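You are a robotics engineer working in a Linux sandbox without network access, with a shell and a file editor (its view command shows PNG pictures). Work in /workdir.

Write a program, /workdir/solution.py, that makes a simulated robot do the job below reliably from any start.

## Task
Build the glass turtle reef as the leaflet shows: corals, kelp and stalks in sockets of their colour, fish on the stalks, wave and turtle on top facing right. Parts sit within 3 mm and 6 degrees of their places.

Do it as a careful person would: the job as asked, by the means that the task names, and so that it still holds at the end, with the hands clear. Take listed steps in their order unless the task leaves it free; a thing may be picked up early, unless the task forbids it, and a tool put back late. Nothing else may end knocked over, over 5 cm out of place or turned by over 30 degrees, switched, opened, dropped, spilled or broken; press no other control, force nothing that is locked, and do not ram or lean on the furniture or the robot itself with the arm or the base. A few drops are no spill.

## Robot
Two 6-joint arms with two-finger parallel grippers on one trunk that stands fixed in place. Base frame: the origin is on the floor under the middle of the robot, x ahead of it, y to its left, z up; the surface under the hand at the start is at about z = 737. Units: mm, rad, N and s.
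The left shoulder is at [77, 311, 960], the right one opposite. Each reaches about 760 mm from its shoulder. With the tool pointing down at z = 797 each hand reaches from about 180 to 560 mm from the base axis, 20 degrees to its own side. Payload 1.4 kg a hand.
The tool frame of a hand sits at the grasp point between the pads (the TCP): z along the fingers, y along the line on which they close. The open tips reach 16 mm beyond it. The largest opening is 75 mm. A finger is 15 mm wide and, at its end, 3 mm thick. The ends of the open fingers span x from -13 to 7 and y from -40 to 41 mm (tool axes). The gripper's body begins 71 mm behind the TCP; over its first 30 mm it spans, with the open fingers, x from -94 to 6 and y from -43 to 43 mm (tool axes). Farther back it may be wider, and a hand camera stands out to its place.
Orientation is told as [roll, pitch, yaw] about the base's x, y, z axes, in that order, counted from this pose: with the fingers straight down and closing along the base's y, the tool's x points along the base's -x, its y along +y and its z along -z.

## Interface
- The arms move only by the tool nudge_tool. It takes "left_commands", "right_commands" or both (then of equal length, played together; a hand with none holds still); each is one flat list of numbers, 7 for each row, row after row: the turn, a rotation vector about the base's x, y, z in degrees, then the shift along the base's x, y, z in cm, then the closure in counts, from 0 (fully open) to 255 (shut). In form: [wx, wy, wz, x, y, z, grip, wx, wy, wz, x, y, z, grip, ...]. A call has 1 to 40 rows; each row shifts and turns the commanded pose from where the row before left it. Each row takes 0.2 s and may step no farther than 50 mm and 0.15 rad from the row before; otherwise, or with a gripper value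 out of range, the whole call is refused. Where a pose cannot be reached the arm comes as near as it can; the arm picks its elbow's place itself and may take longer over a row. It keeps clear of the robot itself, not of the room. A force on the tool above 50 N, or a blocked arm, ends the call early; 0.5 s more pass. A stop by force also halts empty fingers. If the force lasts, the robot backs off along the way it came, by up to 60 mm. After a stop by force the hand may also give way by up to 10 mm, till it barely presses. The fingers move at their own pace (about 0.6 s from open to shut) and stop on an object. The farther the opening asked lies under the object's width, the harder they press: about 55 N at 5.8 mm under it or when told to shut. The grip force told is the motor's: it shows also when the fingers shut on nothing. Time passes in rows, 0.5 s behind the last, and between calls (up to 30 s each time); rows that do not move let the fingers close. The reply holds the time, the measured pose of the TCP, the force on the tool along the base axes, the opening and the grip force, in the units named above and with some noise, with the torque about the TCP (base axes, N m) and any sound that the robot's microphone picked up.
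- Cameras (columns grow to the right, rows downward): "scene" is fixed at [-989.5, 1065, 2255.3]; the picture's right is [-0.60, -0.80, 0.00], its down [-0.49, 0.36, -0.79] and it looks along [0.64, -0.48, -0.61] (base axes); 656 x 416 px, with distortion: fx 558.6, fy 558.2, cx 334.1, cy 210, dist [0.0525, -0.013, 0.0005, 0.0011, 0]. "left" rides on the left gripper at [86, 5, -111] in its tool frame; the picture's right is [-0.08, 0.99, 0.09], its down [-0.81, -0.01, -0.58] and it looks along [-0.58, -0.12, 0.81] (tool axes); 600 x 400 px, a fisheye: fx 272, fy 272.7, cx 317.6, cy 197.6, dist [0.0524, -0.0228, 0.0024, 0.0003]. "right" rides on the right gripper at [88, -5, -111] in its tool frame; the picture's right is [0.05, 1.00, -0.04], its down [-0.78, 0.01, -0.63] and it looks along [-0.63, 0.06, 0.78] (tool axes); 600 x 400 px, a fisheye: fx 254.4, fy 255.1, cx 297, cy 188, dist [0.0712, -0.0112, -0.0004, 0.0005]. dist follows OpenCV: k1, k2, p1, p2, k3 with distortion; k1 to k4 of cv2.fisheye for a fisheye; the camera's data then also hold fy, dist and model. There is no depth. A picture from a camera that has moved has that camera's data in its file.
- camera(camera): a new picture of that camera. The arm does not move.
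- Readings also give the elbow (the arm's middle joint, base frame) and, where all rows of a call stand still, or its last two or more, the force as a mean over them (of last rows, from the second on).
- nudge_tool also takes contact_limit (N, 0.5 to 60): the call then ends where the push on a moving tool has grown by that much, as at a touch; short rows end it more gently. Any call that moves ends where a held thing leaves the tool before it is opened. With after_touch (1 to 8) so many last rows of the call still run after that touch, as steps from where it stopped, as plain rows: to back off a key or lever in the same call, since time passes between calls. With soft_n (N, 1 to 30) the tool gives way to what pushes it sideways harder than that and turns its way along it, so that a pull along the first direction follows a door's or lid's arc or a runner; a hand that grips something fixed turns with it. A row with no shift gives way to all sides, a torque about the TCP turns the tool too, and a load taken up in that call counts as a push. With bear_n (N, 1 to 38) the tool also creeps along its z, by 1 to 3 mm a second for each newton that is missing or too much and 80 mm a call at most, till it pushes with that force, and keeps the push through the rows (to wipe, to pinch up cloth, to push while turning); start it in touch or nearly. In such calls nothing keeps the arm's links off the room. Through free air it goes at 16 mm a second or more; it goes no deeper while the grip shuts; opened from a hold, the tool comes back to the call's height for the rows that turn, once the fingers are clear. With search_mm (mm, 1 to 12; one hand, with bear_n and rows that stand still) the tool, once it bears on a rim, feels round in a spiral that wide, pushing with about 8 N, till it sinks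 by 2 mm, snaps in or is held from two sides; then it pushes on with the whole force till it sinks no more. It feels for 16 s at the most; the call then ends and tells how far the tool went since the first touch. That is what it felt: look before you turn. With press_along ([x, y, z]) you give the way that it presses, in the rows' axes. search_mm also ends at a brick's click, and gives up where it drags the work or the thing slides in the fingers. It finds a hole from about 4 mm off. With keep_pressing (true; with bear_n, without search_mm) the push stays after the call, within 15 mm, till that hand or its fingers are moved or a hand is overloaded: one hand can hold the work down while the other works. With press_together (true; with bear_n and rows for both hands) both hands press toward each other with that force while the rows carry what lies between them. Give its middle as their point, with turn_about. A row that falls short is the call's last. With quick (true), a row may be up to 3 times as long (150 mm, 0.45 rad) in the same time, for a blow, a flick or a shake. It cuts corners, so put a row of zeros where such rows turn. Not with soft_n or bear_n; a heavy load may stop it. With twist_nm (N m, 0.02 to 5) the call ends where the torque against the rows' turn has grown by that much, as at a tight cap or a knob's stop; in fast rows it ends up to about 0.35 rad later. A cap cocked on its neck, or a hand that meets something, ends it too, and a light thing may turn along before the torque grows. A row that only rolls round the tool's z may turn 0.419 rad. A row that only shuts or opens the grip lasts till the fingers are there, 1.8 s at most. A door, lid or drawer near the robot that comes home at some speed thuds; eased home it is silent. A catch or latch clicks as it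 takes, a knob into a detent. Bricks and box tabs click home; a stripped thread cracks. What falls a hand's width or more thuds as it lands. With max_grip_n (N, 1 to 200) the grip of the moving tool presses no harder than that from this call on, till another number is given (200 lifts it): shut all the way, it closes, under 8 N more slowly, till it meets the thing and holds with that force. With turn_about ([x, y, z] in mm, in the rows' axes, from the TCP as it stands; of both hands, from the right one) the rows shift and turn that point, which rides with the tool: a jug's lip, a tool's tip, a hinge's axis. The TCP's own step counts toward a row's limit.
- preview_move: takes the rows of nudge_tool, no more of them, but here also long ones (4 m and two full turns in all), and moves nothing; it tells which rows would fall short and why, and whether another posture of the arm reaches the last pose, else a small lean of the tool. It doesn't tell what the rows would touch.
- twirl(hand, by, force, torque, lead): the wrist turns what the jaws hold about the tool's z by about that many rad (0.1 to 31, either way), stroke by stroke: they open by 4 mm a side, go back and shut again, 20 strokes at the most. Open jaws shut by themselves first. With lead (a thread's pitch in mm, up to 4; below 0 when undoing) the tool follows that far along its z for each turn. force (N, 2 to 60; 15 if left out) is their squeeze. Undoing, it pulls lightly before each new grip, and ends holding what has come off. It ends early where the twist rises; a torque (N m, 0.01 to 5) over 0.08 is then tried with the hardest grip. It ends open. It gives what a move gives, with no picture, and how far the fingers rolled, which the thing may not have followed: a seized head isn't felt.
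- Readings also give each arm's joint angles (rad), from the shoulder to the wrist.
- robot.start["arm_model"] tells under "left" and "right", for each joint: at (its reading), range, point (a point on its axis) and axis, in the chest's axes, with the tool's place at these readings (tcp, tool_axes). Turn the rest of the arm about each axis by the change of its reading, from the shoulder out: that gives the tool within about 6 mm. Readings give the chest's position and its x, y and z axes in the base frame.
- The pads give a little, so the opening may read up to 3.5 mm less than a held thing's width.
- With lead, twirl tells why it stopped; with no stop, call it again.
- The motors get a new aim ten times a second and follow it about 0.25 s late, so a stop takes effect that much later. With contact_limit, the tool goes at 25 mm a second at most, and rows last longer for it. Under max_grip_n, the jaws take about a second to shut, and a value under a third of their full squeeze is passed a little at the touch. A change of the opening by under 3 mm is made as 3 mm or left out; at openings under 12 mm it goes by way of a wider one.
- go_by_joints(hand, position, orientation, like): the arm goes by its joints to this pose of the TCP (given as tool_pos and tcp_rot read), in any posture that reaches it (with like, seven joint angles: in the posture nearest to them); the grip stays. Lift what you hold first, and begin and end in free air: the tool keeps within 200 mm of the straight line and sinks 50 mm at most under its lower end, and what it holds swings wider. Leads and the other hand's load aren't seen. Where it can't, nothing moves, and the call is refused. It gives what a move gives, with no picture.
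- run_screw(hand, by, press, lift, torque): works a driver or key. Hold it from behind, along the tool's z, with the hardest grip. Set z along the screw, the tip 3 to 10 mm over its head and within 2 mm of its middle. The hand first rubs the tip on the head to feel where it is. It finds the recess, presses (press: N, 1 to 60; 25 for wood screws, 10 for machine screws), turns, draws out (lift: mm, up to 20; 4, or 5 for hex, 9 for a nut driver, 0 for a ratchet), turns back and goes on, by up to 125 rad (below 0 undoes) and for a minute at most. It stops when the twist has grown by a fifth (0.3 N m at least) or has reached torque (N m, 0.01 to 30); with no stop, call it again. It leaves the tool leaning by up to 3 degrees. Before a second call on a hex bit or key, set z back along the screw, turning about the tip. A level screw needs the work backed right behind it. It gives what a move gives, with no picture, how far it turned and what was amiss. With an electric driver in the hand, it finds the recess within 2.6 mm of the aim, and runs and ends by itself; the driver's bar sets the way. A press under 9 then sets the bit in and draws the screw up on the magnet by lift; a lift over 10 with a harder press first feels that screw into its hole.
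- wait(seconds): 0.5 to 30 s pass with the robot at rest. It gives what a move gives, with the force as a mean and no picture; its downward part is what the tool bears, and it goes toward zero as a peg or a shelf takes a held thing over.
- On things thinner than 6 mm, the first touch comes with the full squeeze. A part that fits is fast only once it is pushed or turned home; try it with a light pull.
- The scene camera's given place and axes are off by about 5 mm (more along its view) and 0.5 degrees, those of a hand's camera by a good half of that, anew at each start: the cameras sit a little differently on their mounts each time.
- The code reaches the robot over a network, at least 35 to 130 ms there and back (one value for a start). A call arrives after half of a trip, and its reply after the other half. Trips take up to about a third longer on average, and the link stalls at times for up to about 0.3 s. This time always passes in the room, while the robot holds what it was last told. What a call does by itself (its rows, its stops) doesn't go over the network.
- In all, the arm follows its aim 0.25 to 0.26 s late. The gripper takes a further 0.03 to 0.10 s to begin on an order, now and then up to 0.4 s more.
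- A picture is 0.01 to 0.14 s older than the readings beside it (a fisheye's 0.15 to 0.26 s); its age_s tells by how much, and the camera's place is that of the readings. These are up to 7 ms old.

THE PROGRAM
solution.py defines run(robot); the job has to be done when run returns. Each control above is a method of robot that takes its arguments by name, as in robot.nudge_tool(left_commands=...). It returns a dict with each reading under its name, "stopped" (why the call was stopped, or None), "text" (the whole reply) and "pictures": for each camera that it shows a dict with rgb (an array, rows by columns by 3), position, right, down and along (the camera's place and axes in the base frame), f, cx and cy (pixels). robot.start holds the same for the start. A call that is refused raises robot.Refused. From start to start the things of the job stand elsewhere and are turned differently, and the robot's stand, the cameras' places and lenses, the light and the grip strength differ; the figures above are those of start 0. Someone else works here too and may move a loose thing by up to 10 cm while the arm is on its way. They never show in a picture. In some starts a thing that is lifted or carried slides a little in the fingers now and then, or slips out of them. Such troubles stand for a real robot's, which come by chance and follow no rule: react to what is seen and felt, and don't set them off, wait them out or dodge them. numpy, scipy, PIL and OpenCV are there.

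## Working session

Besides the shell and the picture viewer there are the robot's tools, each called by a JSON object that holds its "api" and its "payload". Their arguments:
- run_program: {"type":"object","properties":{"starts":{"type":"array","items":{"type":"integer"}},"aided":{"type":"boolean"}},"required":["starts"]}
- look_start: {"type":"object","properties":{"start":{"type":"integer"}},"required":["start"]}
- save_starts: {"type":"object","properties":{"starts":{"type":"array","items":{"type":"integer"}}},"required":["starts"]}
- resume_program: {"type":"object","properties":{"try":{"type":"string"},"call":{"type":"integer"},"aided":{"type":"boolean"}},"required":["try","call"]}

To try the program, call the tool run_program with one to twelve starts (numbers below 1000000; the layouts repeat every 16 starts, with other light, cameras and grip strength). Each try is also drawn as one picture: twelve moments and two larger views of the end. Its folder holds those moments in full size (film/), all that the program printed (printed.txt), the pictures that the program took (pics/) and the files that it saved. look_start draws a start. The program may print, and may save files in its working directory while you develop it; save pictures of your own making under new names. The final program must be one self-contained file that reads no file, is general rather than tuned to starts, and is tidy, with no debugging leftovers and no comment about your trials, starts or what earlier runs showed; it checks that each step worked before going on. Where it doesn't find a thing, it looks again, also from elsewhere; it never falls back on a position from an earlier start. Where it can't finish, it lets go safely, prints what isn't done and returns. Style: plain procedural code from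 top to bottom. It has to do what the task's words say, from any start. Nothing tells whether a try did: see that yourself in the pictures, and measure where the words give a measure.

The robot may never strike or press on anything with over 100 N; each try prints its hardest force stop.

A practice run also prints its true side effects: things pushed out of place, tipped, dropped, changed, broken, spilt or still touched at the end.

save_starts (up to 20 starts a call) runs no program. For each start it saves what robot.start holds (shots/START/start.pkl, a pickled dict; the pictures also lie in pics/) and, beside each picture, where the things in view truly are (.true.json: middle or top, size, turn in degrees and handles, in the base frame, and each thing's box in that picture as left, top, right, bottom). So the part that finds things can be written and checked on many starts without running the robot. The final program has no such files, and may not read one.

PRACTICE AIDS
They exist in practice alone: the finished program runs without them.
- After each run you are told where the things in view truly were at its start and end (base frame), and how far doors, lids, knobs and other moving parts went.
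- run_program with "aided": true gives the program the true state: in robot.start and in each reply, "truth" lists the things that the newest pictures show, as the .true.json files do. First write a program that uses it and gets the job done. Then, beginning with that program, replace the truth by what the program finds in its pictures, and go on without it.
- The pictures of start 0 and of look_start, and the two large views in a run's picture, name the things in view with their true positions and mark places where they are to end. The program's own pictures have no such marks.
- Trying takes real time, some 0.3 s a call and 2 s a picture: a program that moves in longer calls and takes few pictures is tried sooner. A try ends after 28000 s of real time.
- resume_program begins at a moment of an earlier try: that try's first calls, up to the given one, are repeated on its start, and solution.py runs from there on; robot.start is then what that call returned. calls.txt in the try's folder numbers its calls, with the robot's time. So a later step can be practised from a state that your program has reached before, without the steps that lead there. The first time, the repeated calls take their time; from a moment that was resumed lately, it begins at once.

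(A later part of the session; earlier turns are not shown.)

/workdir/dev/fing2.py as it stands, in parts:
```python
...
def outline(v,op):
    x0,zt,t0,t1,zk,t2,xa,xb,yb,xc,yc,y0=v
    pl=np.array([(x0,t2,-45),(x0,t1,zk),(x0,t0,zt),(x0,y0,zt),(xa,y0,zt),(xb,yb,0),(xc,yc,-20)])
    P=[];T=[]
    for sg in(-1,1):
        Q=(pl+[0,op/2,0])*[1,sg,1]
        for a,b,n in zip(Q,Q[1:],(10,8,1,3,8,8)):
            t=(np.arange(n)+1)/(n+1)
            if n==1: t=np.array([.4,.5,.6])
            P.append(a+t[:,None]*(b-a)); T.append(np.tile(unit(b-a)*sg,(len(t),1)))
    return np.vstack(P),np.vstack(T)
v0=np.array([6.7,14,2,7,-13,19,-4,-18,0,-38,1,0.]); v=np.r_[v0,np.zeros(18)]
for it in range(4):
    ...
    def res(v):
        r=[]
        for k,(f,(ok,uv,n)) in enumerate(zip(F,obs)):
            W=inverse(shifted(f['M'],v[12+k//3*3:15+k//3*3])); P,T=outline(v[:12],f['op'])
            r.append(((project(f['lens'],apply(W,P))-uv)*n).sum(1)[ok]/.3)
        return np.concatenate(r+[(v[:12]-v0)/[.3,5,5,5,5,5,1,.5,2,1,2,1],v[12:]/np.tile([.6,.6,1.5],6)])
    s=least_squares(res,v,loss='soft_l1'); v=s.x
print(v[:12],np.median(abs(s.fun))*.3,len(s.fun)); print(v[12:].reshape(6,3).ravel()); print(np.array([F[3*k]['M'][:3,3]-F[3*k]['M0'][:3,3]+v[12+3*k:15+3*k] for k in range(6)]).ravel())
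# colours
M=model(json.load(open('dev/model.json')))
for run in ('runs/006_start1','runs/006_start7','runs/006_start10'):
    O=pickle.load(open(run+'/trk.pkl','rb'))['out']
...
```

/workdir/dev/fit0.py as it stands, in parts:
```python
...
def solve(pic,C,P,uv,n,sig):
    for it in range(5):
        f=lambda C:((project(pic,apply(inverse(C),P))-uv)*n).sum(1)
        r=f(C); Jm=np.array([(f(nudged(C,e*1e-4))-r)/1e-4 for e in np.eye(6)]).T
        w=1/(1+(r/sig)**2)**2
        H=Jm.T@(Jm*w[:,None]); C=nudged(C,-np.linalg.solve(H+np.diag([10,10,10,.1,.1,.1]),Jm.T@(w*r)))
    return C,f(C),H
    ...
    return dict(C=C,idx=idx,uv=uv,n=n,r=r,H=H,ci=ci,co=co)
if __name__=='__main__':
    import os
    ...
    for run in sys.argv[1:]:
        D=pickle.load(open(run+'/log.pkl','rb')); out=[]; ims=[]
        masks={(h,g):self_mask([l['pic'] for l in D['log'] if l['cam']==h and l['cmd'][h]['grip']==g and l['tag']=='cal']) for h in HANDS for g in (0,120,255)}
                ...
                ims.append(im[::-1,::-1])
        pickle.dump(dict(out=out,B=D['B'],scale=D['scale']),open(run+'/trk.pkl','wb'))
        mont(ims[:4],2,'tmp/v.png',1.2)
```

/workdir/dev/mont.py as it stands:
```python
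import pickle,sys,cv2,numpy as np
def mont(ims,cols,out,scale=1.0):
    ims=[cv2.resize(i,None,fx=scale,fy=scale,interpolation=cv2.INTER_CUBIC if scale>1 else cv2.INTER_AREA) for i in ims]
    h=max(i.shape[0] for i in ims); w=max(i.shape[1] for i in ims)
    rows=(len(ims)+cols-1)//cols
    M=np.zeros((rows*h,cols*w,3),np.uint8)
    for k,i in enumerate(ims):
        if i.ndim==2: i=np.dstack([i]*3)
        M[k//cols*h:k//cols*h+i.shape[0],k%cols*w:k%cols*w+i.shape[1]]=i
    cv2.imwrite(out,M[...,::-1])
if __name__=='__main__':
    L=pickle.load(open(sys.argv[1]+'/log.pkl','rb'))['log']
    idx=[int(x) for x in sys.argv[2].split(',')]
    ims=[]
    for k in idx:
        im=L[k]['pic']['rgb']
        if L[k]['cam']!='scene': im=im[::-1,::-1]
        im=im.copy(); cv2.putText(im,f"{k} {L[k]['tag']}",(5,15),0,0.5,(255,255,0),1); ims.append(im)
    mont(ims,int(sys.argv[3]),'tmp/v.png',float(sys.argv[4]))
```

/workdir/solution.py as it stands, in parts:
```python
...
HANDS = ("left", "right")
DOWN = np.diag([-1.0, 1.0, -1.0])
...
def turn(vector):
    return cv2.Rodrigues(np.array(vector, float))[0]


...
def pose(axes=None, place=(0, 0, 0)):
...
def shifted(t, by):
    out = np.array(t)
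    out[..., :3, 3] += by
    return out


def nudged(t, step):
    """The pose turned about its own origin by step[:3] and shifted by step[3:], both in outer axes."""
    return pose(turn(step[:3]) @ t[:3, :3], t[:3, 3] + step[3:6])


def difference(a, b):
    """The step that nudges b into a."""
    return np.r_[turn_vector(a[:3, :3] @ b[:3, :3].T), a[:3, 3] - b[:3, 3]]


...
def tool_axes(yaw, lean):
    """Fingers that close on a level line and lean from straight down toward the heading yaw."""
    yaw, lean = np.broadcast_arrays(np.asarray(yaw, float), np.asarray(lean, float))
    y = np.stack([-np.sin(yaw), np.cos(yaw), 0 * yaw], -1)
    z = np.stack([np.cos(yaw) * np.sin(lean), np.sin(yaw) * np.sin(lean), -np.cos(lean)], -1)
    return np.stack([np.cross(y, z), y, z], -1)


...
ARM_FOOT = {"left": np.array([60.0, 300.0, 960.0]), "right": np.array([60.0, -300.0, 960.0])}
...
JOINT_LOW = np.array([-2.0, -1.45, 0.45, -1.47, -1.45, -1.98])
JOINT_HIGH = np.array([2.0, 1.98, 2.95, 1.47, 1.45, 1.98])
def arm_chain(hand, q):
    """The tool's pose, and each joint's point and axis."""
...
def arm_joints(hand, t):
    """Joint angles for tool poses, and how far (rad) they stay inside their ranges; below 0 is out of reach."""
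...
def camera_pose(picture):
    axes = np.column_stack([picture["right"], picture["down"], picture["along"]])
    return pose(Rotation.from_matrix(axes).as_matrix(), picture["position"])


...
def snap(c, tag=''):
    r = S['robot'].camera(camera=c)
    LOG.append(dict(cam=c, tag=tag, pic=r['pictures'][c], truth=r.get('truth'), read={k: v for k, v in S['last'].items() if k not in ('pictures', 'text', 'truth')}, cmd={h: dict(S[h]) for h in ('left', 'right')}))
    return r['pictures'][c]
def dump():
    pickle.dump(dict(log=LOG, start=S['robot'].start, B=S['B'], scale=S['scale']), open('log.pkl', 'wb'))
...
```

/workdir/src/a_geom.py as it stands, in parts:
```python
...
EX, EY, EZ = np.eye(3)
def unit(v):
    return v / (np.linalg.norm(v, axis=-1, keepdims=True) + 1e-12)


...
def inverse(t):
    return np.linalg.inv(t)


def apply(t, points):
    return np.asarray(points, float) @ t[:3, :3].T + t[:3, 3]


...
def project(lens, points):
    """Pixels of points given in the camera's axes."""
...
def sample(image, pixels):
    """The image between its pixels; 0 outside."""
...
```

```bash
cd /workdir; python3 - <<'EOF'
s=open('dev/fing2.py').read()
s=s.split('# colours')[0]
s=s.replace("(10,8,1,3,8,8)","(10,8,0,2,8,8)").replace("np.zeros(18)]","np.zeros(24)]").replace(".sum(1)[ok]/.3)",".sum(1)[ok]/.3-v[30+k//3]/.3)").replace("v[12:]/np.tile([.6,.6,1.5],6)","v[12:30]/np.tile([.3,.3,1.],6),(v[30:]-.4)/.1")
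s=s.replace("[6.7,14,","[7,14.5,").replace("[.3,5,5,5,5,5,1,.5,2,1,2,1]","[.02,.01,5,5,5,5,.01,.05,2,.05,2,1]").replace("print(v[12:].reshape","print(v[30:]);print(v[12:30].reshape")
s+='''
k=0
for f,(ok,uv,n) in zip(F,obs):
    r=np.full(len(ok),np.nan); r[ok]=s.fun[k:k+ok.sum()]*.3; k+=ok.sum()
    if f['run'].endswith('t1'): print(f['h'],f['g'],r[::3].round(1))
'''
open('dev/fing2.py','w').write(s)
EOF
python3 dev/fing2.py
```

```text
[  7.19  14.5    1.27   6.54 -14.79  19.19  -4.   -18.05  -0.36 -37.99   1.13  -0.5 ] 0.2529496269411911 1179
[0.42 0.41 0.42 0.38 0.24 0.45]
[-1.15 -0.18  0.88 -1.36 -0.2   1.23 -1.6  -0.31  0.27 -0.86  0.02  1.63 -1.3  -0.06  1.04 -1.19  0.04  0.42]
[-2.58  1.2   0.18 -1.37 -1.86 -1.05 -0.45 -0.89 -3.43 -0.23  1.03  2.43 -1.93  1.66  2.21 -3.92  1.9   2.45]
left 0 [ 0.4  0.4  0.3  0.3  0.3  0.3  0.4 -0.  -0.  -0.   0.   0.2 -0.  -0.   0.   0.   0.1  0.1  0.  -0.3 -0.3 -0.2 -0.2 -0.1]
left 120 [-0.5 -0.5 -0.5 -0.5 -0.7 -0.6  0.7  0.1  0.1  0.3  0.2  0.3 -0.8 -0.9 -1.  -0.8 -0.8 -0.7  0.5  0.1  0.1  0.  -0.1 -0. ]
left 255 [ 0.5  0.4  0.4  0.3  0.2  0.1 -2.7  nan  nan  nan  0.8 -0.7  0.  -0.   0.1  0.1 -0.   0.1 -3.1  nan  nan  nan  nan  nan]
right 0 [-0.1 -0.2  0.1 -0.1  0.3  0.1  0.1 -0.5 -0.3 -0.5 -0.3 -0.1  0.1  0.2  0.3  0.1  0.4  0.2  0.4 -0.4 -0.3 -0.   0.  -0.1]
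right 120 [-1.1 -0.9 -0.9 -0.8 -0.7 -0.8  0.4 -0.   0.3  0.  -0.1  0.1 -0.7 -0.5 -0.6 -0.8 -0.6 -0.6  0.8  0.1  0.   0.3 -0.1  0.2]
right 255 [ 0.3  0.4  0.3  0.2  0.2  0.2 -3.3  nan  nan  nan  nan  nan  0.3  0.3  0.1  0.1  0.2  0.1 -3.2  nan  nan  nan  0.6 -1.5]
```

```bash
cd /workdir; cat > dev/ortho.py <<'EOF'
import sys,os; sys.path[:0]=['src','dev']
from fit0 import *
def load(run):
    L=pickle.load(open(run+'/log.pkl','rb'))['log']; O=pickle.load(open(run+'/trk.pkl','rb'))['out']
    return [(L[t['k']]['pic'],t['C']) for t in O if (abs(t['r'])<.7).sum()>150 and t['tag']=='cal']
def plane(pic,C,c,u,v,ur,vr,px,step=10,gam=.8):
    U,V=np.meshgrid(np.arange(ur[0],ur[1],px),np.arange(vr[1],vr[0],-px))
    im=sample(pic['rgb'],project(pic,apply(inverse(C),np.array(c)+U[...,None]*u+V[...,None]*v))); im=(255*(im/255.)**gam).astype(np.uint8)
    if step:
        for a in range(int(np.ceil(ur[0]/step))*step,ur[1],step): k=int((a-ur[0])/px); im[::6,k]=(0,255,255); cv2.putText(im,str(a),(k,10),0,.35,(255,255,0))
        for a in range(int(np.floor(vr[0]/step)+1)*step,vr[1],step): k=int((vr[1]-a)/px); im[k,::6]=(0,255,255); cv2.putText(im,str(a),(0,k),0,.35,(255,255,0))
    return im
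def best(V,c,want,k=0,w=300):
    sc=[]
    for pic,C in V:
        d=np.array(c)-C[:3,3]; uv=project(pic,apply(inverse(C),c))
        ok=60<uv[0]<540 and 30<uv[1]<370 and (uv[1]<150 or abs(uv[0]-300)>170)
        sc.append(np.linalg.norm(d)+w*want(unit(d))+1e4*(not ok))
    return V[np.argsort(sc)[k]]
if __name__=='__main__':
    V=load('runs/006_start10'); ims=[]
    for c in ([-66,265,0],[0,165,0],[0,215,0],[0,265,0],[66,165,0],[-66,-165,0],[-136.6,177,0],[-136.6,250,0],[-136.6,-192,0]):
        pic,C=best(V,np.array(c)+[0,0,30],lambda d:-d[2]+(abs(d[1]) if c[0]<-100 else 0)); d=unit(c-C[:3,3]+[0,0,30]); print(d,np.linalg.norm(c-C[:3,3]).round())
        ims.append(plane(pic,C,c,unit(np.cross(d,EZ)),EZ,(-22,22),(-10,85),.25))
    top=np.hstack(ims)
    pic,C=best(V,[0,0,20],lambda d:d[2],w=1000)
    a=plane(pic,C,[0,0,19.6],-EY,EX,(-130,130),(-100,100),.3,20)
    pic,C=best(V,[-142,-78,30],lambda d:d[2],w=1000); print(C[:3,3])
    b=plane(pic,C,[-142,-78,30],-EY,EX,(-50,50),(-60,60),.18,10)
    mont([top,np.hstack([a,b])],1,'tmp/v.png'); im=cv2.imread('tmp/v.png'); cv2.imwrite('tmp/v.png',np.vstack([im[:380],im[667:]]))
EOF
python3 dev/ortho.py
```

```text
[ 0.63  0.53 -0.57] 206.0
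[ 0.65 -0.45 -0.61] 200.0
[ 0.72 -0.19 -0.67] 185.0
[ 0.78  0.42 -0.45] 250.0
[ 0.92  0.17 -0.36] 266.0
[ 0.77  0.09 -0.63] 181.0
[-0.22  0.01 -0.98] 219.0
[-0.1  -0.11 -0.99] 256.0
[-0.43  0.09 -0.9 ] 221.0
[-135.55 -103.95  238.51]
```

View /workdir/tmp/v.png

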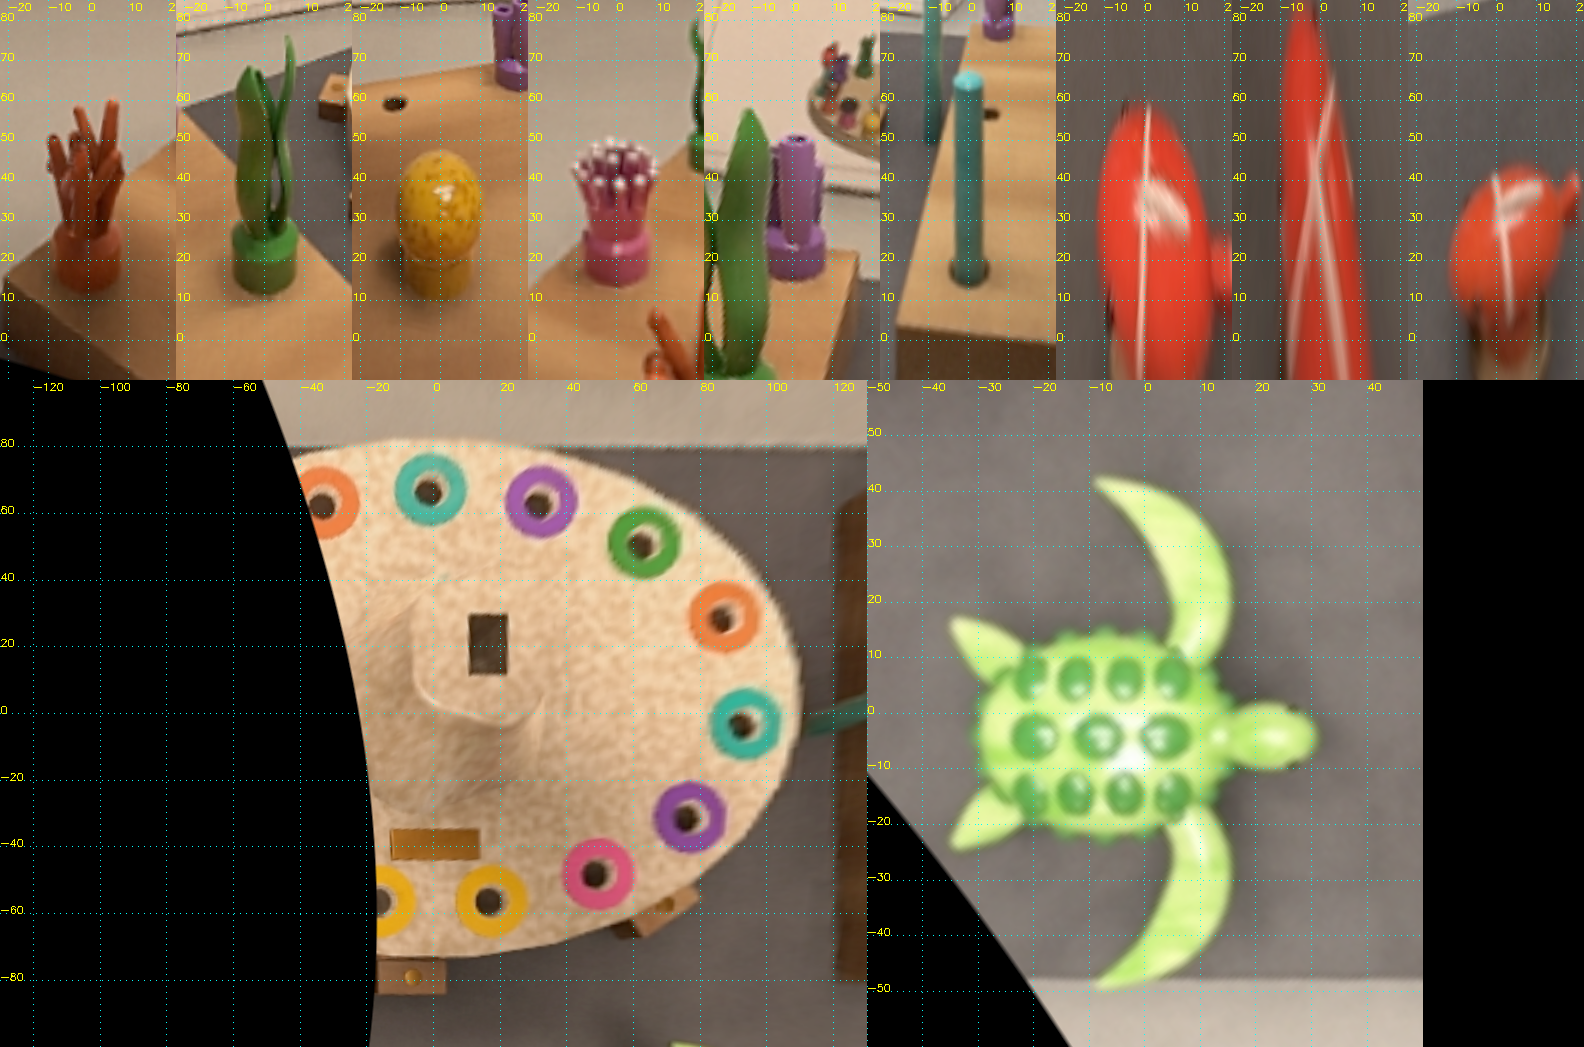

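```bash
cd /workdir
cat > src/b_kit.py <<'EOF'


# ---------------------------------------------------------------- the kit
# Board frame: origin on the mat under the middle between the racks, x away from the robot, y to its left.
# These are the kit's proportions; its size and place are measured at each start.

COLOURS = dict(mat=(82, 80, 80), table=(168, 165, 162), wood=(188, 142, 96), sand=(226, 214, 188),
               label=(212, 203, 178), hole=(60, 45, 30), gold=(150, 102, 36), teal=(72, 178, 170),
               orange=(222, 130, 76), green=(78, 147, 66), purple=(145, 87, 172), pink=(222, 118, 164),
               yellow=(230, 205, 82))
SOCKETS = np.array([
    (67.30, 0.83), (63.37, 32.97), (51.00, 63.77), (28.33, 87.49), (-3.67, 93.43),
    (-31.61, 76.34), (-48.42, 48.64), (-56.41, 16.35), (-56.29, -17.18), (-48.15, -49.25),
    (-31.16, -76.80), (-3.15, -93.54), (28.86, -87.22), (51.25, -63.17), (63.54, -32.33)])
RINGS = "teal orange green purple teal orange pink yellow yellow pink purple teal orange green purple".split()
RACK_HOLES = np.array([(x, y) for x in (-66.0, 0.0, 66.0) for y in (-265, -215, -165, 165, 215, 265)])
RACK_TOP, BASE_TOP, TABLE_TOP = 17.1, 19.6, -9.5
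MAT = (-197.8, 103.9, -292.4, 292.6)
RACKS = [(-80.9, 81.6, 150.0, 280.4), (-80.9, 81.6, -280.4, -150.0)]
MOUND_SLOT = np.array([5.0, 0.0, 40.2])
WAVE_STAND = np.array([-146.05, 80.25, 18.9])
BASE_RADII = np.array([77.3, 109.5])
CLEATS = [(-79.3, 0.0, 180.0), (-57.5, 81.5, 145.0), (5.0, 115.5, 90.0), (67.5, 81.5, 35.0),
          (-57.5, -81.5, -145.0), (5.0, -115.5, -90.0), (67.5, -81.5, -35.0)]
CLEAT_SIZE = (5.5, 11.3, 7.5)


def board_edges():
    """Points on the board's sharp edges: place, outward direction, inner and outer colour, strictness."""
    rows = []

    def oval(middle, radii, count, inner, outer, strict):
        for a in np.arange(count) * 2 * np.pi / count:
            way = np.array([np.cos(a), np.sin(a)])
            rows.append(np.r_[middle + np.r_[way * radii, 0], unit(way / radii), 0,
                              COLOURS[inner], COLOURS[outer], strict])

    def frame(middle, half, gap, inner, outer, strict, yaw=0.0):
        axes = turn(EZ * np.radians(yaw)).T
        for k in (0, 1):
            count = max(2, round(2 * half[1 - k] / gap) - 1)
            for side in (-1, 1):
                for along in np.linspace(-1, 1, count + 2)[1:-1]:
                    rows.append(np.r_[middle + axes[k] * side * half[k] + axes[1 - k] * along * half[1 - k],
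                                      axes[k] * side, COLOURS[inner], COLOURS[outer], strict])

    def slab(box, z, *look):
        frame(np.array([sum(box[:2]) / 2, sum(box[2:]) / 2, z]), ((box[1] - box[0]) / 2, (box[3] - box[2]) / 2), *look)

    for place, colour in zip(SOCKETS, RINGS):
        oval(np.r_[place, BASE_TOP], 10.66, 20, colour, "sand", 0.8)
    oval(np.r_[MOUND_SLOT[:2], BASE_TOP], BASE_RADII, 64, "sand", "mat", 0.1)
    for rack in RACKS:
        slab(rack, RACK_TOP, 6, "wood", "mat", 0.2)
    slab(MAT, 0, 9, "mat", "table", 0.2)
    slab((-195.5, -180.0, 198.1, 284.1), 0, 6, "label", "mat", 0.7)
    slab((-43.9, -34.5, -13.3, 13.3), BASE_TOP, 4, "gold", "sand", 0.7)
    frame(WAVE_STAND, (18.8, 17.1), 5, "wood", "mat", 0.2)
    frame(WAVE_STAND, (7.85, 5.0), 3, "hole", "wood", 0.2)
    frame(MOUND_SLOT, (7.57, 4.71), 3, "hole", "sand", 0.6)
    return np.array(rows)


EDGES = board_edges()
EOF
cat > src/c_state.py <<'EOF'


# ---------------------------------------------------------------- where the hands truly are
# The readings come from the motors. Every hand picture of the board tells the camera's true pose, and all
# of them together tell the board's place and size and each arm's joint zeros, footing and camera seat.

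JOB = {}
ARM = {}
PLAY = np.radians([0.07, 0.0, 0.0, 0.0, 0.06, 0.05])
ARM_SPREAD = np.r_[np.radians([0.5, 0.5, 0.6, 2.5, 2.5, 3.0]), np.radians([0.3, 1.0, 0.3]), 5, 4, 5,
                   np.radians([0.25] * 3), 2.5, 2.5, 2.5]
SLOT = {"left": slice(5, 23), "right": slice(23, 41)}


def read_pose(hand):
    reading = JOB["reading"]
    return pose(Rotation.from_euler("xyz", reading[hand + "_tcp_rot"]).as_matrix() @ DOWN, reading[hand + "_tool_pos"])


def opening(hand):
    return JOB["reading"][hand + "_opening"]


def size():
    return JOB["fit"][4]


def begin(robot):
    usual = np.r_[470.0, 0.0, 755.0, 0.0, 1.0, np.zeros(36)]
    JOB.update(robot=robot, reading=robot.start, fit=usual.copy(), usual=usual, sightings=[], things=[], views=[],
               spread=np.r_[300.0, 300.0, 20.0, 1.0, 0.04, ARM_SPREAD, ARM_SPREAD])
    for hand in HANDS:
        now = read_pose(hand)
        ARM[hand] = dict(command=now, grip=0, slack=np.zeros(6), held=None, last=None,
                         seat=inverse(now) @ camera_pose(robot.start["pictures"][hand]),
                         lens=robot.start["pictures"][hand])


def board_from_base(hand=None, fit=None):
    fit = JOB["fit"] if fit is None else fit
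    footing = nudged(np.eye(4), fit[SLOT[hand]][6:12]) if hand else np.eye(4)
    return footing @ inverse(pose(turn(EZ * fit[3]), fit[:3]))


def camera_seat(hand, fit=None):
    return nudged(ARM[hand]["seat"], (JOB["fit"] if fit is None else fit)[SLOT[hand]][12:18])


def joint_errors(hand, q, fit=None):
    """What the joints' zeros and the sag under the arm's weight add to their readings."""
    slope = q[..., 1] + q[..., 2] + q[..., 3]
    sag = np.zeros(np.shape(q))
    sag[..., 1] = 0.005 * np.sin(q[..., 1])
    sag[..., 3] = 0.011 * np.sin(slope) * np.cos(q[..., 4])
    sag[..., 4] = 0.003 * np.cos(slope) * np.sin(q[..., 4])
    return sag + (JOB["fit"] if fit is None else fit)[SLOT[hand]][:6]


def true_pose(hand, q, fit=None):
    return board_from_base(hand, fit) @ arm_chain(hand, q + joint_errors(hand, q, fit))[0]


def motor_joints(hand, tools):
    """Joint readings that bring the tool to poses on the board, and the room left in the joints' ranges."""
    q, _ = arm_joints(hand, inverse(board_from_base(hand)) @ tools)
    q = q - joint_errors(hand, q)
    return q, np.minimum(q - JOINT_LOW, JOINT_HIGH - q).min(-1)


def local_error(hand, tool):
    """What the last picture showed beyond the fit, fading with the way from there."""
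    if ARM[hand]["last"] is None:
        return np.zeros(6)
    there, error = ARM[hand]["last"]
    way = difference(tool, there)
    return error * np.exp(-(np.linalg.norm(way[3:]) / 120) ** 2 - (np.linalg.norm(way[:3]) / 0.6) ** 2)


def tool_now(hand):
    tool = true_pose(hand, arm_joints(hand, read_pose(hand))[0] + ARM[hand]["slack"])
    return nudged(tool, local_error(hand, tool))


def wobble(hand, q):
    """The covariance of what the fit can't foretell of a camera's pose."""
    camera = true_pose(hand, q) @ camera_seat(hand)
    steps = np.array([difference(true_pose(hand, q + e) @ camera_seat(hand), camera)
                      for e in np.diag(np.radians([0.07, 0.05, 0.05, 0.07, 0.07, 0.08]))])
    return steps.T @ steps + np.diag([0.0006] * 3 + [0.25] * 3) ** 2


def sighting_error(sighting, fit):
    seen = pose(sighting["camera"][:3, :3], sighting["camera"][:3, 3] * fit[4] / sighting["size"])
    return difference(true_pose(sighting["hand"], sighting["q"], fit) @ camera_seat(sighting["hand"], fit), seen)


def sighting_slopes(sighting):
    slopes, error = np.zeros((6, 41)), sighting_error(sighting, JOB["fit"])
    for k in [*range(5), *range(41)[SLOT[sighting["hand"]]]]:
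        slopes[:, k] = (sighting_error(sighting, JOB["fit"] + 1e-5 * np.eye(41)[k]) - error) / 1e-5
    return slopes


def refit():
    few = len(JOB["sightings"]) < 12
    for _ in range(3 if few else 1):
        stiffness = np.diag(JOB["spread"] ** -2.0)
        pull = stiffness @ (JOB["fit"] - JOB["usual"])
        for sighting in JOB["sightings"]:
            if few or "slopes" not in sighting:
                sighting["slopes"] = sighting_slopes(sighting)
            error = sighting_error(sighting, JOB["fit"])
            weight = sighting["weight"] / (1 if few else 1 + error @ sighting["weight"] @ error / 30)
            stiffness += sighting["slopes"].T @ weight @ sighting["slopes"]
            pull += sighting["slopes"].T @ weight @ error
        JOB["doubt"] = np.linalg.inv(stiffness)
        JOB["fit"] = JOB["fit"] - JOB["doubt"] @ pull
EOF
cat > src/d_see.py <<'EOF'


# ---------------------------------------------------------------- pictures

OPPONENT = np.array([[1, -1, 0], [0.5, 0.5, -1], [0.2, 0.2, 0.2]], np.float32).T
FINGER_EDGE = np.array([(7, 19.0, -45), (7, 6.5, -15.5), (7, 1.4, 13), (7, -0.5, 13),
                        (-4, -0.5, 13), (-18, -0.2, -1), (-38, 1.1, -21)])
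FINGER_HULLS = [[(8, -1, 15), (8, 3, 15), (-5, -1, 15), (-5, 3, 15), (8, -1, -16), (8, 7, -16), (-36, -1, -16)],
                [(8, 7, -15), (8, -1, -15), (-36, -1, -16), (8, 21, -45), (8, 27, -62), (-95, -1, -46),
                 (8, -1, -75), (8, 27, -75), (-95, -1, -75)]]


def box_corners(low, high):
    return np.array([(x, y, z) for x in (low[0], high[0]) for y in (low[1], high[1]) for z in (low[2], high[2])], float)


def tone(rgb):
    return np.log(np.asarray(rgb, np.float32) + 12) @ OPPONENT


def paint(mask, lens, hulls, value=1):
    """Fills in convex bodies that are given in the camera's axes."""
    for hull in hulls:
        if (hull[:, 2] > 0.1 * np.linalg.norm(hull, axis=1)).all():
            cv2.fillConvexPoly(mask, cv2.convexHull((project(lens, hull) * 8).round().astype(np.int32)), value, shift=3)
    return mask


def hand_hulls(gap):
    fingers = [(np.array(hull) + EY * gap / 2) * (1, side, 1) for hull in FINGER_HULLS for side in (-1, 1)]
    return fingers + [box_corners((-95, y, -90), (9, y + 24, -47)) for y in (-48, -24, 0, 24)]


def open_sight(hand, lens):
    """The pixels of a hand's camera that its own gripper and the lens's rim leave free."""
    rows, columns = np.indices(lens["rgb"].shape[:2])
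    hidden = (np.hypot(columns - lens["cx"], rows - lens["cy"]) > 1.1 * lens["f"]).astype(np.uint8)
    seat = inverse(camera_seat(hand))
    hulls = hand_hulls(opening(hand)) + [box_corners((-80, -36, -150), (-8, 36, -80))]
    return 1 - cv2.dilate(paint(hidden, lens, [apply(seat, hull) for hull in hulls]), np.ones((3, 3)))


def peak(values, index):
    """Where between its neighbours each row's value at index peaks."""
    index = np.clip(index, 1, values.shape[1] - 2)
    a, b, c = (values[np.arange(len(index)), index + k] for k in (-1, 0, 1))
    return index + np.clip(0.5 * (a - c) / np.minimum(a - 2 * b + c, -1e-6), -1, 1)


def find_board_edges(view, camera, free, reach):
    """For the model's edge points that show: the point, the pixel where its edge is seen, and the edge's normal."""
    points, outward, back = EDGES[:, :3] * size(), EDGES[:, 3:6], inverse(camera)
    pixels = project(view, apply(back, points))
    along = unit(project(view, apply(back, points + np.cross(EZ, outward))) - pixels)
    normal = along[:, ::-1] * (1, -1)
    spread = ((project(view, apply(back, points + outward)) - pixels) * normal).sum(1)
    normal *= np.sign(spread)[:, None]
    steps = np.arange(-reach - 2, reach + 2.01, 0.5)
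    grid = pixels[:, None] + normal[:, None] * steps[:, None]
    profile = sum(sample(view["image"], grid + along[:, None] * k) for k in (-1, 0, 1)) / 3
    visible = sample(free, grid) > 0.99
    wanted = tone(EDGES[:, 6:9]) - tone(EDGES[:, 9:12])
    change = tone(profile[:, :-8]) - tone(profile[:, 8:])
    match = (change * unit(wanted)[:, None]).sum(2)
    good = (match > EDGES[:, 12:13] * np.linalg.norm(change, axis=2)) & visible[:, :-8] & visible[:, 8:]
    good &= match > 0.25 * np.linalg.norm(wanted, axis=1)[:, None]
    slope = np.linalg.norm(profile[:, 2:-6] - profile[:, 6:-2], axis=2)
    good &= slope >= ndimage.maximum_filter1d(slope, 3, axis=1, mode="constant", cval=1e9)
    score = good * slope * np.exp(-0.5 * (steps[4:-4] / reach) ** 2)
    offset = steps[4] + 0.5 * peak(slope, score.argmax(1))
    expected = visible[:, len(steps) // 2] & (abs(spread) > 0.3)
    found = expected & (score.max(1) > 8)
    return points[found], (pixels + normal * offset[:, None])[found], normal[found], expected.sum()


def edge_misses(view, camera, points, pixels, normals):
    """How many pixels each point lies off its edge, and how that changes as the point shifts."""
    local = apply(inverse(camera), points + np.r_[np.zeros((1, 3)), 0.01 * np.eye(3)][:, None])
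    miss = ((project(view, local) - pixels) * normals).sum(-1)
    return miss[0], (miss[1:] - miss[0]).T / 0.01


def fit_camera(view, camera, guess, doubt, free, reaches):
    """Lays the board's edges on the picture. Gives the pose, how firmly they hold it, and how many fit of how many."""
    hold = np.linalg.inv(doubt)
    for reach in reaches:
        points, pixels, normals, expected = find_board_edges(view, camera, free, reach)
        for _ in range(4):
            miss, slope = edge_misses(view, camera, points, pixels, normals)
            slopes = -np.c_[np.cross(points - camera[:3, 3], slope), slope]
            weight = 1 / (1 + (miss / (0.3 * reach)) ** 2) ** 2 / (0.2 * reach) ** 2
            firmness = slopes.T @ (slopes * weight[:, None])
            pull = slopes.T @ (weight * miss) + hold @ difference(camera, guess)
            camera = nudged(camera, -np.linalg.solve(firmness + hold, pull))
    return camera, firmness, (abs(miss) < 0.7).sum(), expected


def search_camera(view, guess, doubt, free):
    """Finds the board from a rough guess: ever narrower draws of poses, scored by the colours they expect."""
    flat = np.array([(x, y, 0) for x in range(-185, 100, 28) for y in range(-280, 290, 28)], float)
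    on_rack = (abs(flat[:, 0]) < RACKS[0][1]) & (abs(flat[:, 1]) > RACKS[0][2])
    on_base = np.linalg.norm((flat[:, :2] - MOUND_SLOT[:2]) / BASE_RADII, axis=1) < 1
    flat[:, 2] = RACK_TOP * (on_rack | on_base)
    names = np.where(on_rack, "wood", np.where(on_base, "sand", "mat"))
    edges = EDGES[::3]
    wanted = tone(np.r_[[COLOURS[name] for name in names], edges[:, 6:9], edges[:, 9:12]]) * (1, 1, 1.5)
    random, middle, scatter = np.random.default_rng(0), np.zeros(6), doubt
    for count, blur in ((9000, 9), (2500, 7), (1200, 5), (800, 4), (600, 3), (600, 2), (600, 1.5), (600, 1.5)):
        apart = edges[:, 3:6] * np.where(edges[:, 12:13] > 0.5, 2.5, 2 * blur)
        points = np.r_[flat, edges[:, :3] - apart, edges[:, :3] + apart] * size()
        image = tone(cv2.GaussianBlur(view["image"], (0, 0), blur)) * np.float32((1, 1, 1.5))
        steps = random.multivariate_normal(middle, scatter, count, method="cholesky")
        scores = []
        for part in np.array_split(steps, count // 300):
            axes = Rotation.from_rotvec(part[:, :3]).as_matrix() @ guess[:3, :3]
            pixels = project(view, ((points - guess[:3, 3] - part[:, None, 3:]) @ axes).astype(np.float32))
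            shown = sample(free, pixels)[..., None]
            total = shown.sum(1, keepdims=True) + 1e-3
            a, b = ((c - (c * shown).sum(1, keepdims=True) / total) * shown for c in (sample(image, pixels), wanted))
            alike = (a * b).sum((1, 2)) / np.sqrt((a * a).sum((1, 2)) * (b * b).sum((1, 2)) + 1e-6)
            scores.append(alike * np.minimum(total.ravel() / (0.4 * len(points)), 1))
        best = steps[np.argsort(-np.concatenate(scores))[:30]]
        middle = best[:10].mean(0)
        scatter = 1.3 * np.cov(best.T) + 0.03 * scatter
    return nudged(guess, middle)


def look(hand, touching=False):
    """Takes a picture and works out from the board in it where the camera, and so the tool, truly is."""
    view = dict(JOB["robot"].camera(camera=hand)["pictures"][hand], hand=hand, gap=opening(hand))
    view["image"] = view["rgb"].astype(np.float32)
    view["sight"] = open_sight(hand, view)
    q = arm_joints(hand, camera_pose(view) @ inverse(ARM[hand]["seat"]))[0] + ARM[hand]["slack"]
    foretold = true_pose(hand, q)
    guess = foretold @ camera_seat(hand)
    sighting = dict(hand=hand, q=q, camera=guess, size=size())
    slopes, loose = sighting_slopes(sighting), wobble(hand, q)
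    doubt = slopes @ JOB["doubt"] @ slopes.T + loose * (9 if touching else 2)
    free = (view["sight"] * (1 - covered(view, guess))).astype(np.float32)
    unsure = np.trace(doubt[:3, :3]) > 0.02 ** 2 or np.trace(doubt[3:, 3:]) > 6 ** 2
    for searching in (True,) if unsure else (False, True):
        wide = doubt if unsure or not searching else 16 * doubt
        first = search_camera(view, guess, wide, free) if searching else guess
        camera, firmness, fitting, expected = fit_camera(view, first, guess, wide, free,
                                                         (12, 8, 5, 3, 2) if searching else (6, 3, 2))
        view["located"] = fitting > max(0.35 * expected, 100 if unsure else 25)
        if view["located"] or expected < 60:
            break
    view["camera"] = camera if view["located"] else nudged(foretold, local_error(hand, foretold)) @ camera_seat(hand)
    view["tool"] = view["camera"] @ inverse(camera_seat(hand))
    note("look", hand, "%d/%d" % (fitting, expected), "S" * searching, difference(view["tool"], foretold) * [57, 57, 57, 1, 1, 1], "" if view["located"] else "NOT LOCATED")  # DEV
    if view["located"]:
        if not touching:
            noise = np.linalg.inv(firmness + 0.01 * np.linalg.inv(doubt))
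            JOB["sightings"].append(dict(sighting, camera=camera, weight=np.linalg.inv(loose + noise)))
            refit()
        ARM[hand]["last"] = (view["tool"], difference(camera @ inverse(camera_seat(hand)), true_pose(hand, q)))
    balance(view)
    JOB["views"] = JOB["views"][-15:] + [view]
    keep_view(view)  # DEV
    return view


def seat_camera(hand, views):
    """Finds from the fingers' outlines where the camera sits on the hand."""
    pairs = zip(FINGER_EDGE, FINGER_EDGE[1:], (10, 10, 0, 2, 8, 6))
    edge = np.array([np.r_[a + (b - a) * t, unit(b - a)] for a, b, n in pairs for t in np.linspace(0, 1, n + 2)[1:-1]])
    seat, bloom = camera_seat(hand), 0.4
    for reach in (9, 4, 3):
        misses, slopes = [], []
        for view in views:
            for side in (-1, 1):
                points = (edge[:, :3] + EY * view["gap"] / 2) * (1, side, 1)
                pixels = project(view, apply(inverse(seat), points))
                ahead = project(view, apply(inverse(seat), points + 0.1 * side * edge[:, 3:] * (1, side, 1)))
                normals = unit(ahead - pixels)[:, ::-1] * (-1, 1)
                steps = np.arange(-reach - 1, reach + 1.01, 0.5)
                profile = sample(view["rgb"].astype(np.float32).mean(2), pixels[:, None] + normals[:, None] * steps[:, None])
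                rise = profile[:, 4:] - profile[:, :-4]
                seen = pixels + normals * (steps[2] + 0.5 * peak(rise, rise.argmax(1)))[:, None]
                miss, slope = edge_misses(view, seat, points, seen, normals)
                clear = (rise.max(1) > 22) & (profile[:, 0] < 0.6 * profile[:, -1])
                misses.append(miss[clear])
                slopes.append(-np.c_[slope, np.ones(len(slope))][clear])
        miss, slopes, step = np.concatenate(misses) - bloom, np.vstack(slopes), np.zeros(4)
        for _ in range(6):
            weight = 1 / (1 + ((miss + slopes @ step) / (0.2 * reach)) ** 2)
            step = -np.linalg.solve(slopes.T @ (slopes * weight[:, None]) + np.diag([0.2, 0.2, 0.2, 5]),
                                    slopes.T @ (weight * miss))
        seat, bloom = shifted(seat, step[:3]), bloom + step[3]
    note("seat", hand, seat[:3, 3] - ARM[hand]["seat"][:3, 3], "kin", JOB["fit"][SLOT[hand]][15:18], "bloom %.2f" % bloom, len(miss), "%.2f" % np.median(abs(miss)))  # DEV
    if (abs(miss) < 0.7).sum() > 60:
        JOB["usual"][SLOT[hand]][15:18] = seat[:3, 3] - ARM[hand]["seat"][:3, 3]
        JOB["spread"][SLOT[hand]][15:18] = 0.3, 0.15, 0.4
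        refit()
EOF
cat > src/f_move.py <<'EOF'


# ---------------------------------------------------------------- moving


def counts(gap):
    return float(np.clip(round(255 - gap * 3.375), 0, 255))


def play(hand, path, rest=1, **options):
    """Runs through poses of the motors, one a row; True if the hand was not stopped on the way."""
    arm = ARM[hand]
    path = list(path) or [arm["command"]]
    path += [path[-1]] * rest
    for first in range(0, len(path), 40):
        rows, q = [], arm_joints(hand, read_pose(hand))[0]
        for aim in path[first:first + 40]:
            step = difference(aim, arm["command"])
            rows += [*np.degrees(step[:3]).round(4), *(step[3:] / 10).round(4), arm["grip"]]
            arm["command"] = aim
        JOB["reading"] = JOB["robot"].nudge_tool(**{hand + "_commands": [float(v) for v in rows]}, **options)
        arm["slack"] = np.clip(arm["slack"] + q - arm_joints(hand, read_pose(hand))[0], -PLAY, PLAY)
        lag = difference(arm["command"], read_pose(hand))
        note(" move", hand, len(rows) // 7, "at", tool_now(hand)[:3, 3], "lag", lag[3:], "%.1f" % np.degrees(np.linalg.norm(lag[:3])), "F", JOB["reading"][hand + "_wrist_force"], "gap", opening(hand), JOB["reading"][hand + "_grasp_force"], JOB["reading"]["stopped"] or "", extra_text(JOB["reading"]))  # DEV
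        if JOB["reading"]["stopped"] or np.linalg.norm(lag[3:]) > 18 or np.linalg.norm(lag[:3]) > 0.12:
            arm["command"] = read_pose(hand)
            return False
    return True


def motor_pose(hand, tool):
    """The pose to command so that the tool truly gets to this pose on the board."""
    q = motor_joints(hand, nudged(tool, -local_error(hand, tool)))[0]
    link = arm_joints(hand, read_pose(hand))[0] + ARM[hand]["slack"]
    return arm_chain(hand, q - np.clip(ARM[hand]["slack"] + 3 * (link - q), -PLAY, PLAY))[0]


def line(a, b, stride, twist=0.1):
    """Poses from a (left out) to b, at most stride mm and twist rad apart."""
    way = difference(b, a)
    count = int(max(1, np.ceil(np.linalg.norm(way[3:]) / stride), np.ceil(np.linalg.norm(way[:3]) / twist)))
    return [nudged(a, way * k / count) for k in range(1, count + 1)]


def glide(hand, tool, stride=10.0, rest=1, **options):
    """A straight move to a pose on the board."""
    return play(hand, line(ARM[hand]["command"], motor_pose(hand, tool), stride), rest, **options)
EOF
cat > dev/harness.py <<'EOF'


# ---- development harness (never in the final file)
import pickle as _pickle, time as _time, traceback as _tb
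np.set_printoptions(precision=2, suppress=True, linewidth=250)
_REC = dict(calls=[], views=[], t0=_time.time())
def note(*a):
    print("[%d]" % len(_REC["calls"]), *a, file=_REC.get("out"))
def keep_view(v):
    _REC["views"].append(dict({k: x for k, x in v.items() if not (isinstance(x, np.ndarray) and x.size > 1000) and k != "masks"}, n=len(_REC["calls"]), size=size(), seat=camera_seat(v["hand"]), board=board_from_base()))
def extra_text(r):
    skip = ("left_", "right_", "chest", "time_s", "stopped", "text", "truth", "pictures", "left joints allow", "right joints allow")
    return {k: v for k, v in r.items() if not k.startswith(skip)} or ""
class _Rec:
    def __init__(s, robot): s.r = robot; s.start = robot.start; s.Refused = robot.Refused
    def __getattr__(s, name):
        def call(**kw):
            try: r = getattr(s.r, name)(**kw)
            except s.Refused as e:
                _REC["calls"].append((name, kw, str(e))); note("REFUSED", e); raise
            c = dict(r); c["pictures"] = {k: {a: b for a, b in p.items() if a != "rgb"} for k, p in r["pictures"].items()}
            _REC["calls"].append((name, kw, c))
            return r
        return call
_run = run
def run(robot):
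    _REC["out"] = open("notes.txt", "w", buffering=1)
    try: _run(_Rec(robot))
    except Exception:
        note(_tb.format_exc()); raise
    finally:
        note("real %.0f s cpu %.0f s" % (_time.time() - _REC["t0"], _time.process_time()))
        _pickle.dump(dict(start=robot.start, calls=_REC["calls"], views=_REC["views"], fit=JOB.get("fit"), things=JOB.get("things")), open("rec.pkl", "wb"))
EOF
cat > dev/build.py <<'EOF'
import sys,glob,os
os.chdir('/workdir')
def source(final=False,extra=()):
    s=''.join(open(f).read() for f in sorted(glob.glob('src/*.py')))
    if final: return ''.join(l for l in s.splitlines(True) if not l.rstrip().endswith('# DEV'))
    return s+''.join('\n\n'+open(f).read() for f in extra)+open('dev/harness.py').read()
if __name__=='__main__':
    final=sys.argv[1:2]==['final']
    s=source(final,[] if final else sys.argv[1:]); compile(s,'solution.py','exec'); open('solution.py','w').write(s); print(len(s.splitlines()),'lines')
EOF
cat > dev/x_survey.py <<'EOF'
def covered(view, camera): return np.zeros(view["sight"].shape, np.uint8)
def balance(view): pass
def run(robot):
    begin(robot); refit()
    for hand, s in (("left", 1), ("right", -1)):
        ARM[hand]["grip"] = counts(20)
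        a = ARM[hand]["command"]; b = pose(a[:3, :3], [max(a[0, 3], 280), a[1, 3], 1000])
        play(hand, line(a, b, 35) + line(b, pose(tool_axes(-0.45 * s, 0.3), (390, 190 * s, 1030)), 35), 3)
    V = {h: [look(h)] for h in HANDS}
    for hand, s in (("right", -1), ("left", 1)):
        play(hand, line(ARM[hand]["command"], pose(DOWN, (270, 400 * s, 1010)), 35), 0)
    for hand, s in (("left", 1), ("right", -1)):
        for x, y, z, yaw, lean, gap in ((20, 215, 170, .6, .2, 60), (-60, 200, 160, -.9, .0, 25), (-110, 20, 170, -.3, -.1, 45), (10, 0, 160, .5, .4, 15), (-140, 90 * s, 130, -1.2, .1, 60), (-140, 70 * s, 130, 1.3, .1, 30)):
            p = np.array([x, y * s, z]); d = p - apply(board_from_base(), ARM_FOOT[hand]); az = np.arctan2(d[1], d[0])
            for k in range(9):
                T = pose(tool_axes(az + yaw * s * (1 - k / 8), lean + .08 * k), p - unit(d * [1, 1, 0]) * k * 12)
                if motor_joints(hand, T)[1] > 0.03: break
            ARM[hand]["grip"] = counts(gap)
            q0, q1 = arm_joints(hand, ARM[hand]["command"])[0], arm_joints(hand, motor_pose(hand, T))[0]
            n = int(len(line(ARM[hand]["command"], motor_pose(hand, T), 30)) * 1.3) + 1
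            play(hand, [arm_chain(hand, q0 + (q1 - q0) * k / n)[0] for k in range(1, n + 1)], 3)
            V[hand].append(look(hand))
            if gap == 45:
                for k in range(3): play(hand, [], 0); look(hand)
        seat_camera(hand, V[hand])
        play(hand, line(ARM[hand]["command"], pose(DOWN, (270, 400 * s, 1010)), 35), 0)
    note(JOB["fit"][:5], JOB["fit"][4])
EOF
python3 dev/build.py dev/x_survey.py
cat > dev/t1.py <<'EOF'
import sys,os,pickle,json,time; sys.path[:0]=['dev']
exec(open('solution.py').read())
B=json.load(open('dev/boards.json'))
class R:
    def camera(s,camera): return s.start
for s,b in B.items():
    r=R(); r.start=pickle.load(open(f'shots/{s}/start.pkl','rb')); t=time.time()
    begin(r); refit(); h='left' if abs(r.start['left_tool_pos'][1]-b[1])<abs(r.start['right_tool_pos'][1]-b[1]) else 'right'
    note=lambda *a:print(*a[1:3],a[-1],end=' ')
    look(h); print(s,JOB['fit'][[0,1,3,4]]-b,round(time.time()-t,1))
EOF
python3 dev/t1.py
```

```text
647 lines
right 266/420  0 [  2.05 -21.93  -0.08  -0.02] 1.5
right 504/724  1 [10.18  8.12  0.05  0.01] 1.4
right 483/654  2 [-8.16 14.96  0.09  0.  ] 1.4
right 388/588  3 [-7.69  8.75  0.02 -0.  ] 1.4
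left 378/534  4 [ 6.61 -7.22 -0.05 -0.01] 1.4
right 627/721  6 [11.45  4.48 -0.01  0.  ] 1.5
right 565/703  7 [ 6.66 -3.62 -0.01 -0.01] 1.4
right 397/517  8 [-3.8  -4.41 -0.01 -0.  ] 1.4
right 593/716  9 [0.84 1.46 0.01 0.01] 1.5
left 375/548  10 [ 2.1  20.    0.03 -0.05] 1.4
right 496/659  11 [-13.39   2.81   0.     0.01] 1.4
left 297/426  12 [-10.75   1.07   0.01  -0.01] 1.4
left 169/374  13 [-4.04 13.63  0.02 -0.02] 1.4
right 604/715  14 [-5.02 -2.53  0.05 -0.03] 1.5
left 329/479  15 [-25.29 -12.39  -0.06  -0.02] 1.4
right 547/702  21 [10.52 -2.31 -0.02  0.  ] 1.4
```

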